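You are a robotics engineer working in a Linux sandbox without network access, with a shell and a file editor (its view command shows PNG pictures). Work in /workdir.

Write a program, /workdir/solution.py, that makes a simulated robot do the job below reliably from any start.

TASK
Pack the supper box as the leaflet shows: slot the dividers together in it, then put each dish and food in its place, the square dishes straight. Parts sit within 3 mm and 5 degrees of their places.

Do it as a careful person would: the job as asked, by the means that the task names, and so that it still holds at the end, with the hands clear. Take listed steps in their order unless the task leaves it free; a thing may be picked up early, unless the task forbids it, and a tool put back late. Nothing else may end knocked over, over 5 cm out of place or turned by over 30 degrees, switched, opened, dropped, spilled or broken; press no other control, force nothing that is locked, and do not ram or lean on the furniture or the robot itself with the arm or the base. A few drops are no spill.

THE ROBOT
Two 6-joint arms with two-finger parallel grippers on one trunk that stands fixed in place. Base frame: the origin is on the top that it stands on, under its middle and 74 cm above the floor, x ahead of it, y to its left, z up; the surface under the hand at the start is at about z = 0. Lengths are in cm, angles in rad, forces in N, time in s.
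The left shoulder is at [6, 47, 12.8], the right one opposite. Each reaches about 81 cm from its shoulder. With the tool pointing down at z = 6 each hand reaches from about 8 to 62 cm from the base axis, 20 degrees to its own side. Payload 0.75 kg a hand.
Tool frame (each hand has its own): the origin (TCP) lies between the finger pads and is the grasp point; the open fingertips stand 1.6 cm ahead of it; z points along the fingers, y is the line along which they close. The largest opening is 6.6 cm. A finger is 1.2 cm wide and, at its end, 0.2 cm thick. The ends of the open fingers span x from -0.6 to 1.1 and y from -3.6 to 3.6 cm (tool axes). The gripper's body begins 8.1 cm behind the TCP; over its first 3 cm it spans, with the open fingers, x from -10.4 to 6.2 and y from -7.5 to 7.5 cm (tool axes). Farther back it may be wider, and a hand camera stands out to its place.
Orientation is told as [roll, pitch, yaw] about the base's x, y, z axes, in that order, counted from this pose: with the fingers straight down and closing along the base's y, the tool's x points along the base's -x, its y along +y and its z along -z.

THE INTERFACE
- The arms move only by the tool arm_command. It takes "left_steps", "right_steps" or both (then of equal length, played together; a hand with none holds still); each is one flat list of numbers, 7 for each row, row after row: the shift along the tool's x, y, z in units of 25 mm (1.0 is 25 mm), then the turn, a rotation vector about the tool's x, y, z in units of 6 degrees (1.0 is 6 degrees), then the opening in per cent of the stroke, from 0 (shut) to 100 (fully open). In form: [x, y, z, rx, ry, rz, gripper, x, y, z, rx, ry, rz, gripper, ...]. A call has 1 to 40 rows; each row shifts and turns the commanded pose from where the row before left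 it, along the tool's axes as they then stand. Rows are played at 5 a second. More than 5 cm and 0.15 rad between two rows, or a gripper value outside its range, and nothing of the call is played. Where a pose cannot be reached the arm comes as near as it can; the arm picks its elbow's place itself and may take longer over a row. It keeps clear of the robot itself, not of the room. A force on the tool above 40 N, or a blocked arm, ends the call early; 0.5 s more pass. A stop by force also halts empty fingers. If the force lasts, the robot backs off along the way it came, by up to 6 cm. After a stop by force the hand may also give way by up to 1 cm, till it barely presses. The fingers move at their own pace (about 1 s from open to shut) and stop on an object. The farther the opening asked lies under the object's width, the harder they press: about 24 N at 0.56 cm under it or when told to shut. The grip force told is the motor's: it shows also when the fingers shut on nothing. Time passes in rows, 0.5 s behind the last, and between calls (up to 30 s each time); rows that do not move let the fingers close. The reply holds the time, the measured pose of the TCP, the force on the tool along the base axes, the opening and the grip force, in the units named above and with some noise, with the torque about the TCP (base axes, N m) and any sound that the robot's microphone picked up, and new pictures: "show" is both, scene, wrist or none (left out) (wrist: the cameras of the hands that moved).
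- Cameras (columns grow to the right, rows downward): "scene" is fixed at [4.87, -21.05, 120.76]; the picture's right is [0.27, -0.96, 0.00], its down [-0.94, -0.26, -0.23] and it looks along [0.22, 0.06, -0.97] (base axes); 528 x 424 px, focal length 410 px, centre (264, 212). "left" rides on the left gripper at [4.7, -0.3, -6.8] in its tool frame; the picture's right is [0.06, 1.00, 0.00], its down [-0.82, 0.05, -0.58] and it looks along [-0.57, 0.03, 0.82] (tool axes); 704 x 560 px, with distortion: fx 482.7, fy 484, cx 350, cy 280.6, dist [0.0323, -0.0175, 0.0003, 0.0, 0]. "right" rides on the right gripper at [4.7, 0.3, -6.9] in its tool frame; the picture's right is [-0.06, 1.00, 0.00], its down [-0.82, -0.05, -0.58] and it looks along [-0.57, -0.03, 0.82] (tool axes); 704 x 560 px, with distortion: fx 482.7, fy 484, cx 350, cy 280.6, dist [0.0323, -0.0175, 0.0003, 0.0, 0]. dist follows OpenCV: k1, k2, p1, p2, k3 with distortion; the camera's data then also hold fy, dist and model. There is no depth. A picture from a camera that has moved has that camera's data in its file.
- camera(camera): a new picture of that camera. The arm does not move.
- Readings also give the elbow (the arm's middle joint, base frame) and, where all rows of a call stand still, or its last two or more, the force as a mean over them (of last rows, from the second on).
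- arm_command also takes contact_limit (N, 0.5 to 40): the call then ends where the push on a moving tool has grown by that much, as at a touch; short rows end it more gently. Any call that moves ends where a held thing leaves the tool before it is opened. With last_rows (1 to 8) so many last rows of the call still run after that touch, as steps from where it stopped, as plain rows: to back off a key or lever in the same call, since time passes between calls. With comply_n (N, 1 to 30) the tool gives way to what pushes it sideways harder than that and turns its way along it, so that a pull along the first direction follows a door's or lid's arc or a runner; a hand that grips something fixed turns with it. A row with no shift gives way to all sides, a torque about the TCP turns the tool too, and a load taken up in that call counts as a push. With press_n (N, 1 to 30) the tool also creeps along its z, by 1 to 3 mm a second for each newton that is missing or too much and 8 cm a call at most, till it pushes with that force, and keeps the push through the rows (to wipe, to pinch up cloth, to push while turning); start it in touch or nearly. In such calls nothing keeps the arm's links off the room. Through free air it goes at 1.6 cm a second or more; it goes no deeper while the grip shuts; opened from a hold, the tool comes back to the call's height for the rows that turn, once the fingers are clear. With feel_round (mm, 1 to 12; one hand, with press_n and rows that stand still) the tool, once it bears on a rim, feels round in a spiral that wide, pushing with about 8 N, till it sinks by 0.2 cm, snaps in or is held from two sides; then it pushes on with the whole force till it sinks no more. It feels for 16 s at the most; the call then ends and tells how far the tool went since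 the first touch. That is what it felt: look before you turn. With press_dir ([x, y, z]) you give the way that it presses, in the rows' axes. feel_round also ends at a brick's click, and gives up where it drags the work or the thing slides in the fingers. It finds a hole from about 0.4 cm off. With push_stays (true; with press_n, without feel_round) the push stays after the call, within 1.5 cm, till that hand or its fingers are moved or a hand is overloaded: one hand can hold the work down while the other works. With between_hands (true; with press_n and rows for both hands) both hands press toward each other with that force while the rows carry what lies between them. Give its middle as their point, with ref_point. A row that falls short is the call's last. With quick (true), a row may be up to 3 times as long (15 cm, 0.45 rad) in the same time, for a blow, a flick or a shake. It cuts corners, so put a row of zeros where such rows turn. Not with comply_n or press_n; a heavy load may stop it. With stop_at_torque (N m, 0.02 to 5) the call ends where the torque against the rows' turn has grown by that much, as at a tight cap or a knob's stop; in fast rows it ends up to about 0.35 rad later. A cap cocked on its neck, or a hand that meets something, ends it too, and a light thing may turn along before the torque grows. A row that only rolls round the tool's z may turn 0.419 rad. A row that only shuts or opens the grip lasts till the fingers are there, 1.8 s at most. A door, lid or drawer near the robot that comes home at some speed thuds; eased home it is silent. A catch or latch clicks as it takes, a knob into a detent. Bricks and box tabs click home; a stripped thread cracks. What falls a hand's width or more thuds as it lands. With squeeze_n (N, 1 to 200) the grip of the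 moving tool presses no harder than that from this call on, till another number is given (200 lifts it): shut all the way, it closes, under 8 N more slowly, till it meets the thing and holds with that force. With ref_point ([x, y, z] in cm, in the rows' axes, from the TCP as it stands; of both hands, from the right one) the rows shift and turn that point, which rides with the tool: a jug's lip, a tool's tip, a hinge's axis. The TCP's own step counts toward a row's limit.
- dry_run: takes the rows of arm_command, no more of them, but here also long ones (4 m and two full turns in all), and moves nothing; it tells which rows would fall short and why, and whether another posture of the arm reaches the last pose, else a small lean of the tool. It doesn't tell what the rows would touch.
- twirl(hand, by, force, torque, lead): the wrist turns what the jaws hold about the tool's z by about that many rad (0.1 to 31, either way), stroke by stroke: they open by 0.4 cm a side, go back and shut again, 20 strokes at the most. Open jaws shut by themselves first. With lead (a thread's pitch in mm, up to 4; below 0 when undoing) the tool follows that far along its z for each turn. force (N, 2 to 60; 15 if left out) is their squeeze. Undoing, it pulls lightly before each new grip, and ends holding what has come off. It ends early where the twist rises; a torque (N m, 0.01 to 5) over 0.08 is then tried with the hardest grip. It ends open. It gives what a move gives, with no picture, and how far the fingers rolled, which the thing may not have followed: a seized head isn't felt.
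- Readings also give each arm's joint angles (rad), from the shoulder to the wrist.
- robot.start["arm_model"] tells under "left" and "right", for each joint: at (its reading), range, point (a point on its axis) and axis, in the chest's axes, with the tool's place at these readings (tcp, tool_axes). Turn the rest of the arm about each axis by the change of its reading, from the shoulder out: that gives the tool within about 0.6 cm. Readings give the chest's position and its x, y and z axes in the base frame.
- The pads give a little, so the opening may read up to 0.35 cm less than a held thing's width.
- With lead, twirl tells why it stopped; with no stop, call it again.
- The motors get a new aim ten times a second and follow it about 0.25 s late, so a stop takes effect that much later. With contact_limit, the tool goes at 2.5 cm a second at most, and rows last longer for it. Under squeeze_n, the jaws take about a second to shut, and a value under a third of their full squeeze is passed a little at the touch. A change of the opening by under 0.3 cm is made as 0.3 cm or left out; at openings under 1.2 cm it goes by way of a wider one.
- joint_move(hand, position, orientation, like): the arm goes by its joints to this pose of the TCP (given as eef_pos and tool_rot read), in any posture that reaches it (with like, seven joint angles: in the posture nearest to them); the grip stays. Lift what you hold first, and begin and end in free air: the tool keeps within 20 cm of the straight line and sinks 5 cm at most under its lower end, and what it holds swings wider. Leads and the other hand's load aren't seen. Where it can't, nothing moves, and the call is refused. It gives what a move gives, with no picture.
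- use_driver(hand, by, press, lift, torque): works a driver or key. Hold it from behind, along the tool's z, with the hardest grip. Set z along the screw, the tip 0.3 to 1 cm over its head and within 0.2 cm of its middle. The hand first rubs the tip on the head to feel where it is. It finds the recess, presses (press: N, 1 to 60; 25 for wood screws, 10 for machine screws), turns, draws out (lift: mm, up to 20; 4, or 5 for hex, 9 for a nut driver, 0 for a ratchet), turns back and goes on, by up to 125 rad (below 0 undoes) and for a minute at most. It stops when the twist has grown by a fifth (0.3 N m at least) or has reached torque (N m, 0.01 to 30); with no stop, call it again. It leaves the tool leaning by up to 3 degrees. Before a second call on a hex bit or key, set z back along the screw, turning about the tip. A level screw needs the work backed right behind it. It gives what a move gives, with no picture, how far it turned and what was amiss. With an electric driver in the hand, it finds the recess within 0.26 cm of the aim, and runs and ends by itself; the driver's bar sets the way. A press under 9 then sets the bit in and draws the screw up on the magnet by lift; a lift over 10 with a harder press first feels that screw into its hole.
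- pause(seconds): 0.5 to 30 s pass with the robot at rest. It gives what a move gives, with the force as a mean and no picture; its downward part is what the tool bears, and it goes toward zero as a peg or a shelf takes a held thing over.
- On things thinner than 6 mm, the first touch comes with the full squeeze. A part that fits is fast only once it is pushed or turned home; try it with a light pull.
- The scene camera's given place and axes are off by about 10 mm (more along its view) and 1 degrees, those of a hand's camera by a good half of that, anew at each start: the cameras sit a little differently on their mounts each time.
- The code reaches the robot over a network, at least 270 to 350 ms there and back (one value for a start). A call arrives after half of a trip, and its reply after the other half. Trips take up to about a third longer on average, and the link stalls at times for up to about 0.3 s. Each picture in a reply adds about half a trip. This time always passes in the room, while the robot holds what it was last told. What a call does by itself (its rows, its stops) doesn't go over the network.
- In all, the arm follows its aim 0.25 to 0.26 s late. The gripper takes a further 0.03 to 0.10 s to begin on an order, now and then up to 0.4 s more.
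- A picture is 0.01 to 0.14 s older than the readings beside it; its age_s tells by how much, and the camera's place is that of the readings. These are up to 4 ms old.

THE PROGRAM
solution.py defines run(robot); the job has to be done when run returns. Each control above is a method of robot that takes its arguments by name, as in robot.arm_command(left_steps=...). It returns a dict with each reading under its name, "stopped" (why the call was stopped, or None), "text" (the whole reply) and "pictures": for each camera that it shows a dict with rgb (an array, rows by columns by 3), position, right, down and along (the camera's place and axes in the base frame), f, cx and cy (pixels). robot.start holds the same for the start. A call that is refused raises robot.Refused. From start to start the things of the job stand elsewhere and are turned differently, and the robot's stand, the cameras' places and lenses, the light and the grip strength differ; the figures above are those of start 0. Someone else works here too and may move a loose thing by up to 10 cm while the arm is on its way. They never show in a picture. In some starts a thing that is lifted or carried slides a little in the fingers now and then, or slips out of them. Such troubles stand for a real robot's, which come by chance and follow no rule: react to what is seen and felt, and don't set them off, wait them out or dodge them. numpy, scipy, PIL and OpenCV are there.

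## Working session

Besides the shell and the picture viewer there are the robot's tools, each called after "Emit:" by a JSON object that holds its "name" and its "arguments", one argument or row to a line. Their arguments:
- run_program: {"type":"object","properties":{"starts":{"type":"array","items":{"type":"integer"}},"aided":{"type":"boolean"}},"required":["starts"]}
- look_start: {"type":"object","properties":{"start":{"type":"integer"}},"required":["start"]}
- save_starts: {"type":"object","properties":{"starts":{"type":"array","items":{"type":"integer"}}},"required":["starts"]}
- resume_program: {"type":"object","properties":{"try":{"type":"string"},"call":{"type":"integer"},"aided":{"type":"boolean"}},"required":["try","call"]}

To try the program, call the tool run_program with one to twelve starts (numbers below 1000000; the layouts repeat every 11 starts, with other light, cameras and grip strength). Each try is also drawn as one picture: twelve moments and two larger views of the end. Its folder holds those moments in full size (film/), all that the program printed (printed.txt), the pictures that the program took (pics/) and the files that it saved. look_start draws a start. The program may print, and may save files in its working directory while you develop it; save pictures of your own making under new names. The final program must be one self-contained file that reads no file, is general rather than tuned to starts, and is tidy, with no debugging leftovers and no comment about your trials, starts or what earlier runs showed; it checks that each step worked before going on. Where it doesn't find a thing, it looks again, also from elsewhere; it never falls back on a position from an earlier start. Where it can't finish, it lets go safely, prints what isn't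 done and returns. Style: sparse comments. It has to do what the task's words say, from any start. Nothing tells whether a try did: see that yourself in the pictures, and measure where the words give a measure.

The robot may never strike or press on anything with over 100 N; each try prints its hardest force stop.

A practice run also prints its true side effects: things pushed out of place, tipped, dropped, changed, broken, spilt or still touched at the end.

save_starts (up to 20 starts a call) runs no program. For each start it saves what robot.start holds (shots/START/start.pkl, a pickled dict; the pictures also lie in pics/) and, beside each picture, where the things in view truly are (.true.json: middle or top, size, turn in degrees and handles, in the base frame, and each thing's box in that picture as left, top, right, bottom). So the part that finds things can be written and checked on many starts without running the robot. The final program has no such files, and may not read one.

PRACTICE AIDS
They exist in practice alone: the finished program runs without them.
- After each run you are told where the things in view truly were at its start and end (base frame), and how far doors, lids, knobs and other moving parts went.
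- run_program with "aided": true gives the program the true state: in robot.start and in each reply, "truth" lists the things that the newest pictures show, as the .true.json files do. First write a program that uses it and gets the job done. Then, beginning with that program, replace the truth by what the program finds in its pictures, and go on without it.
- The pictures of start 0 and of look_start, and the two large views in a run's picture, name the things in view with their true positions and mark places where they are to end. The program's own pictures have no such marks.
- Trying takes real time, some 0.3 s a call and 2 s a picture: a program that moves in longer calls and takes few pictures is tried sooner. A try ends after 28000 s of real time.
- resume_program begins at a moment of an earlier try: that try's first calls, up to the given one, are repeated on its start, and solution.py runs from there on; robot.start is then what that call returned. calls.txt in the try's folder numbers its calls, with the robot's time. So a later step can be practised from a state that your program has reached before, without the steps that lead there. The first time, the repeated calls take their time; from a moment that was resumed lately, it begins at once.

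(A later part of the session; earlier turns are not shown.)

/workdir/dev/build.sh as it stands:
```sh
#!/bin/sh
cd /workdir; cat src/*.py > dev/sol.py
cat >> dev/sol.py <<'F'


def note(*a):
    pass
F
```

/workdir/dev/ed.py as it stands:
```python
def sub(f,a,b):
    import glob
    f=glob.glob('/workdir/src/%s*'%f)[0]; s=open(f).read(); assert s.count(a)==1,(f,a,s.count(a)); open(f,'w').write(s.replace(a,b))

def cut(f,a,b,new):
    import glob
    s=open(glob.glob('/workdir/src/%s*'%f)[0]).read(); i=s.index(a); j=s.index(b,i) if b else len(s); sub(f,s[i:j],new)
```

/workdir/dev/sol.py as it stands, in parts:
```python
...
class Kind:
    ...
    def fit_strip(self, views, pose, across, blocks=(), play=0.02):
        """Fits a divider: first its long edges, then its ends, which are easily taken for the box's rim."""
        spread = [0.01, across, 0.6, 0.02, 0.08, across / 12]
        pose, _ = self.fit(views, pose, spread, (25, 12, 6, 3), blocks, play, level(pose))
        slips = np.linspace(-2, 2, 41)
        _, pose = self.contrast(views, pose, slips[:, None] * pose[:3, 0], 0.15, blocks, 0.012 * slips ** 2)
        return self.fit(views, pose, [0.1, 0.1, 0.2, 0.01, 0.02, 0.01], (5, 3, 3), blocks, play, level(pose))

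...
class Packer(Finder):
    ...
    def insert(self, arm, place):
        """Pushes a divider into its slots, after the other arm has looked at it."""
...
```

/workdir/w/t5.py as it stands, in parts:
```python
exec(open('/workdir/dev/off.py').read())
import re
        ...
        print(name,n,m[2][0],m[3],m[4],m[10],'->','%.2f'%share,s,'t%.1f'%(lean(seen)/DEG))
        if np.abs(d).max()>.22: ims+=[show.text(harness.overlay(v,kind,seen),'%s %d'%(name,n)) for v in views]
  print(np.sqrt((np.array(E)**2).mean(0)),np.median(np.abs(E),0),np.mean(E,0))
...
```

```bash
cd /workdir; grep -h calibrated runs/021*/log.txt; grep -h PRINT runs/021*/log.txt | cut -d' ' -f4- | sort | uniq -c; cat > w/e5.py <<'E'
import sys; sys.path.insert(0,'/workdir/dev')
from ed import *
sub('50',"spread = [0.01, across, 0.6, 0.02, 0.08, across / 12]","spread = [0.01, across, 0.6, 0.001, 0.08, across / 12]")
sub('50',"[0.1, 0.1, 0.2, 0.01, 0.02, 0.01]","[0.1, 0.1, 0.2, 0.001, 0.02, 0.01]")
E
python3 w/e5.py; sh dev/build.sh; time python3 w/t5.py 020_start8 021_start0 021_start2 021_start6 021_start8 021_start9
```

```text
56 t154 r121 calibrated <37.53 -15.06 0.00 y113.1 t0.0> 20 0.45
55 t139 r114 calibrated <26.54 -14.18 0.00 y177.1 t0.0> 20 0.63
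55 t151 r116 calibrated <34.94 -6.30 0.00 y97.8 t0.0> 20 0.56
56 t142 r112 calibrated <23.27 7.19 0.00 y-6.5 t0.0> 19 0.49
56 t132 r107 calibrated <38.09 2.40 0.00 y3.9 t0.0> 20 0.94
      1 PRINT Not finished: the radish is not in its place.
      1 PRINT Not finished: the short divider is not in its place.
     11 PRINT long divider: the box was not found again
      6 PRINT long divider: the long divider is out of reach
      1 PRINT no camera can look there
      1 PRINT short divider: the box was not where it had been
020_start8 112 w long 0.98 d[-0.1 -0.02 -0.14] y0.5 t0 -> 0.96  TRUE d[-0.07 -0.05 -0.05] y0.6 t0 t0.7
020_start8 138 e long 0.95 d[-0.11 0.16 0.1 ] y0.0 t0 -> 0.71  TRUE d[-0.1 0.14 0.06] y0.0 t0 t0.1
020_start8 156 w short 0.94 d[-0.01 -0. -0.04] y0.6 t1 -> 0.93  TRUE d[-0.05 -0.03 -0.11] y0.5 t1 t0.5
020_start8 178 e short 0.89 d[ 0.03 -0.05 0.01] y-0.0 t6 -> 0.88  TRUE d[ 0.02 -0.05 0.06] y-0.1 t6 t5.8
020_start8 199 e short 0.89 d[-0.03 0.02 0.04] y0.2 t3 -> 0.89  TRUE d[-0.56 0. -0.02] y0.2 t3 t3.5
020_start8 216 e short 0.87 d[ 0.05 -0.31 0.52] y0.1 t1 -> 0.78  TRUE d[-0.58 -0.12 -0.03] y0.2 t1 t0.7
020_start8 234 w short 0.78 d[ 1.3 0.11 -0.14] y1.1 t0 -> 0.90  TRUE d[-0.14 0.07 -0.09] y0.6 t0 t0.4
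020_start8 251 e short 0.66 d[1.04 0.06 0.13] y0.6 t8 -> 0.91  TRUE d[0.05 0.02 0. ] y0.6 t8 t7.5
020_start8 264 e short 0.66 d[0.74 0.07 0.33] y0.4 t8 -> 0.70  TRUE d[ 0.11 0.06 -0.05] y0.1 t8 t8.4
020_start8 277 e short 0.88 d[ 0.17 -0.04 0.09] y0.2 t8 -> 0.78  TRUE d[ 0.12 -0.02 0.06] y0.3 t8 t7.7
020_start8 306 w short 0.62 d[0.99 0.31 0.2 ] y1.4 t6 -> 0.88  TRUE d[0.55 0.23 0.18] y0.7 t6 t6.2
020_start8 325 e short 0.84 d[ 0.57 -0.01 0.09] y0.1 t8 -> 0.92  TRUE d[ 0.01 0. -0.02] y0.1 t8 t7.6
020_start8 329 e short 0.87 d[0.31 0.06 0.06] y0.2 t8 -> 0.95  TRUE d[-0.01 0.07 -0. ] y0.1 t8 t7.8
020_start8 334 e short 0.74 d[ 0. -0.01 -0.02] y0.2 t8 -> 0.77  TRUE d[-0.03 0.07 -0.01] y0.2 t8 t7.7
020_start8 339 e short 0.78 d[-0.05 -0.07 0.03] y0.2 t8 -> 0.58  TRUE d[-0.03 -0.02 0.01] y0.2 t8 t8.4
021_start0 112 w long 0.96 d[-0.04 0.01 -0.07] y0.0 t1 -> 0.97  TRUE d[-0.05 0.02 -0.08] y0.0 t1 t1.3
021_start0 136 e long 0.83 d[-0.03 -0.03 0.04] y-0.2 t7 -> 0.83  TRUE d[-0.09 -0.02 -0.05] y-0.3 t7 t6.3
021_start0 151 e long 0.88 d[-0.06 -0.02 -0.1 ] y-0.2 t7 -> 0.91  TRUE d[ 0.08 -0.05 0.06] y-0.2 t7 t6.3
021_start0 169 e long 0.83 d[ 0.1 -0.07 0.07] y0.0 t1 -> 0.86  TRUE d[-0.06 -0.14 0.39] y0.0 t1 t0.6
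021_start0 188 w short 0.97 d[-0.01 -0.08 -0.07] y-0.7 t1 -> 0.92  TRUE d[-0.12 -0.37 0.34] y-1.6 t1 t0.8
021_start0 214 e short 0.93 d[ 0. -0.02 0.03] y0.1 t9 -> 0.94  TRUE d[ 0.03 -0.03 0.02] y0.1 t9 t9.1
021_start0 230 e short 0.92 d[ 0. -0.02 0.07] y0.1 t9 -> 0.93  TRUE d[-0.03 -0.02 0.03] y0.1 t9 t9.0
021_start0 244 e short 0.93 d[0.04 0.02 0.04] y0.1 t9 -> 0.92  TRUE d[0.01 0.04 0.1 ] y0.1 t9 t9.1
021_start0 259 e short 0.91 d[-0. 0.03 -0.07] y0.1 t9 -> 0.90  TRUE d[-0.42 -0.1 0.87] y0.2 t9 t7.9
021_start0 275 e short 0.91 d[-0.05 -0.04 0.05] y-0.0 t9 -> 0.91  TRUE d[-0.02 -0.05 0.03] y-0.1 t9 t9.2
021_start0 289 e short 0.91 d[0.03 0.05 0.08] y0.0 t9 -> 0.89  TRUE d[0.02 0.07 0.1 ] y-0.0 t9 t9.1
021_start0 303 e short 0.92 d[-0.03 0.1 0.06] y-0.0 t9 -> 0.91  TRUE d[-0.05 0.09 0.03] y-0.0 t9 t9.1
021_start0 316 e short 0.70 d[0.02 0.07 0.22] y-0.3 t9 -> 0.91  TRUE d[-0.04 0.07 0.03] y-0.0 t9 t9.1
021_start0 329 e short 0.91 d[0.04 0.09 0.09] y0.0 t9 -> 0.90  TRUE d[-0.03 0.07 0.03] y0.1 t9 t9.2
021_start0 343 e short 0.93 d[-0.05 0.1 0.06] y1.1 t9 -> 0.93  TRUE d[-0.06 0.1 0.06] y1.1 t9 t9.2
021_start0 358 e short 0.85 d[0.08 0.08 0.06] y-0.1 t9 -> 0.89  TRUE d[0.06 0.07 0.05] y-0.1 t9 t9.1
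021_start0 368 e short 0.93 d[-0. 0.07 0.15] y0.1 t9 -> 0.94  TRUE d[0. 0.06 0.12] y0.1 t9 t8.9
021_start0 381 e short 0.77 d[-0.02 0.01 0.04] y-0.1 t9 -> 0.85  TRUE d[-0.02 -0.01 0.01] y-0.1 t9 t9.1
021_start0 395 e short 0.94 d[ 0.02 -0.06 0.06] y-0.0 t9 -> 0.94  TRUE d[-0.03 -0.05 0.02] y0.0 t9 t9.0
021_start6 112 w long 0.97 d[-0.04 -0. -0.09] y-0.5 t1 -> 0.97  TRUE d[-0.04 -0.02 -0.06] y-0.5 t1 t0.7
021_start6 137 e long 0.91 d[ 0.17 0.04 -0.3 ] y0.1 t1 -> 0.90  TRUE d[ 0.01 -0.01 -0.08] y-0.2 t1 t1.0
021_start6 153 e long 0.77 d[ 0.19 -0.1 0.55] y0.1 t0 -> 0.89  TRUE d[-0.02 -0.02 -0.02] y0.0 t0 t0.2
021_start6 185 w short 0.97 d[-0.03 -0.38 0.38] y0.1 t14 -> 0.86  TRUE d[ 0.12 -0.14 0.04] y0.1 t14 t14.1
021_start6 213 w short 0.94 d[ 0.03 -0.03 -0.04] y-0.6 t1 -> 0.92  TRUE d[0. 0.1 0.18] y-0.4 t1 t0.8
021_start6 239 e short 0.89 d[-0.08 -0.01 0.03] y0.1 t8 -> 0.79  TRUE d[-0.09 0.02 -0.01] y0.1 t8 t7.2
021_start6 261 e short 0.75 d[-0.06 -0.04 0.13] y-0.2 t3 -> 0.77  TRUE d[-0.12 -0.06 0.25] y-0.5 t3 t6.2
021_start6 280 e short 0.70 d[-0.19 0.05 0.37] y-0.1 t1 -> 0.80  TRUE d[ 0.06 0.09 -0.21] y-0.2 t1 t1.2
021_start6 298 w short 0.84 d[-0.05 -0.01 0.04] y-0.6 t1 -> 0.78  TRUE d[-0.09 -0.09 0.11] y-0.5 t1 t0.3
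021_start6 320 e short 0.86 d[ 0. -0.04 -0.07] y-0.0 t7 -> 0.86  TRUE d[ 0.01 0. -0.12] y-0.0 t7 t6.8
021_start6 340 e short 0.83 d[ 0.15 -0. -0.08] y-0.0 t4 -> 0.65  TRUE d[ 0.14 -0.01 0.07] y0.2 t4 t3.3
021_start6 358 e short 0.77 d[-0.04 0.1 -0.43] y-0.0 t1 -> 0.70  TRUE d[ 0.53 0.19 -0.72] y0.1 t1 t1.9
021_start6 373 e short 0.65 d[ 0.06 -0.18 0.75] y-0.1 t0 -> 0.75  TRUE d[ 0.11 -0.02 -0.05] y-0.3 t0 t0.7
021_start8 110 w long 0.88 d[-0.02 -0.13 -0. ] y0.9 t1 -> 0.72  TRUE d[-0.09 0.05 -0.36] y-0.4 t1 t1.6
021_start8 131 e long 0.71 d[-0.1 -0.08 -0.17] y0.3 t6 -> 0.67  TRUE d[-0.16 -0.08 0.02] y0.3 t6 t5.5
021_start8 145 e long 0.76 d[-0.1 -0.06 -0.16] y0.2 t6 -> 0.72  TRUE d[-0.06 -0.03 -0.07] y0.2 t6 t7.1
[0.18 0.09 0.2 ] [0.06 0.05 0.06] [-0.02  0.    0.02]
real	0m10.008s
user	0m9.614s
sys	0m0.821s
```

```bash
cd /workdir; sed -i 's/np.abs(d).max()>.22/abs(d[2])>.3/' w/t5.py; python3 w/t5.py 021_start0 021_start6 021_start8 >/dev/null
```

```text
(no output)
```

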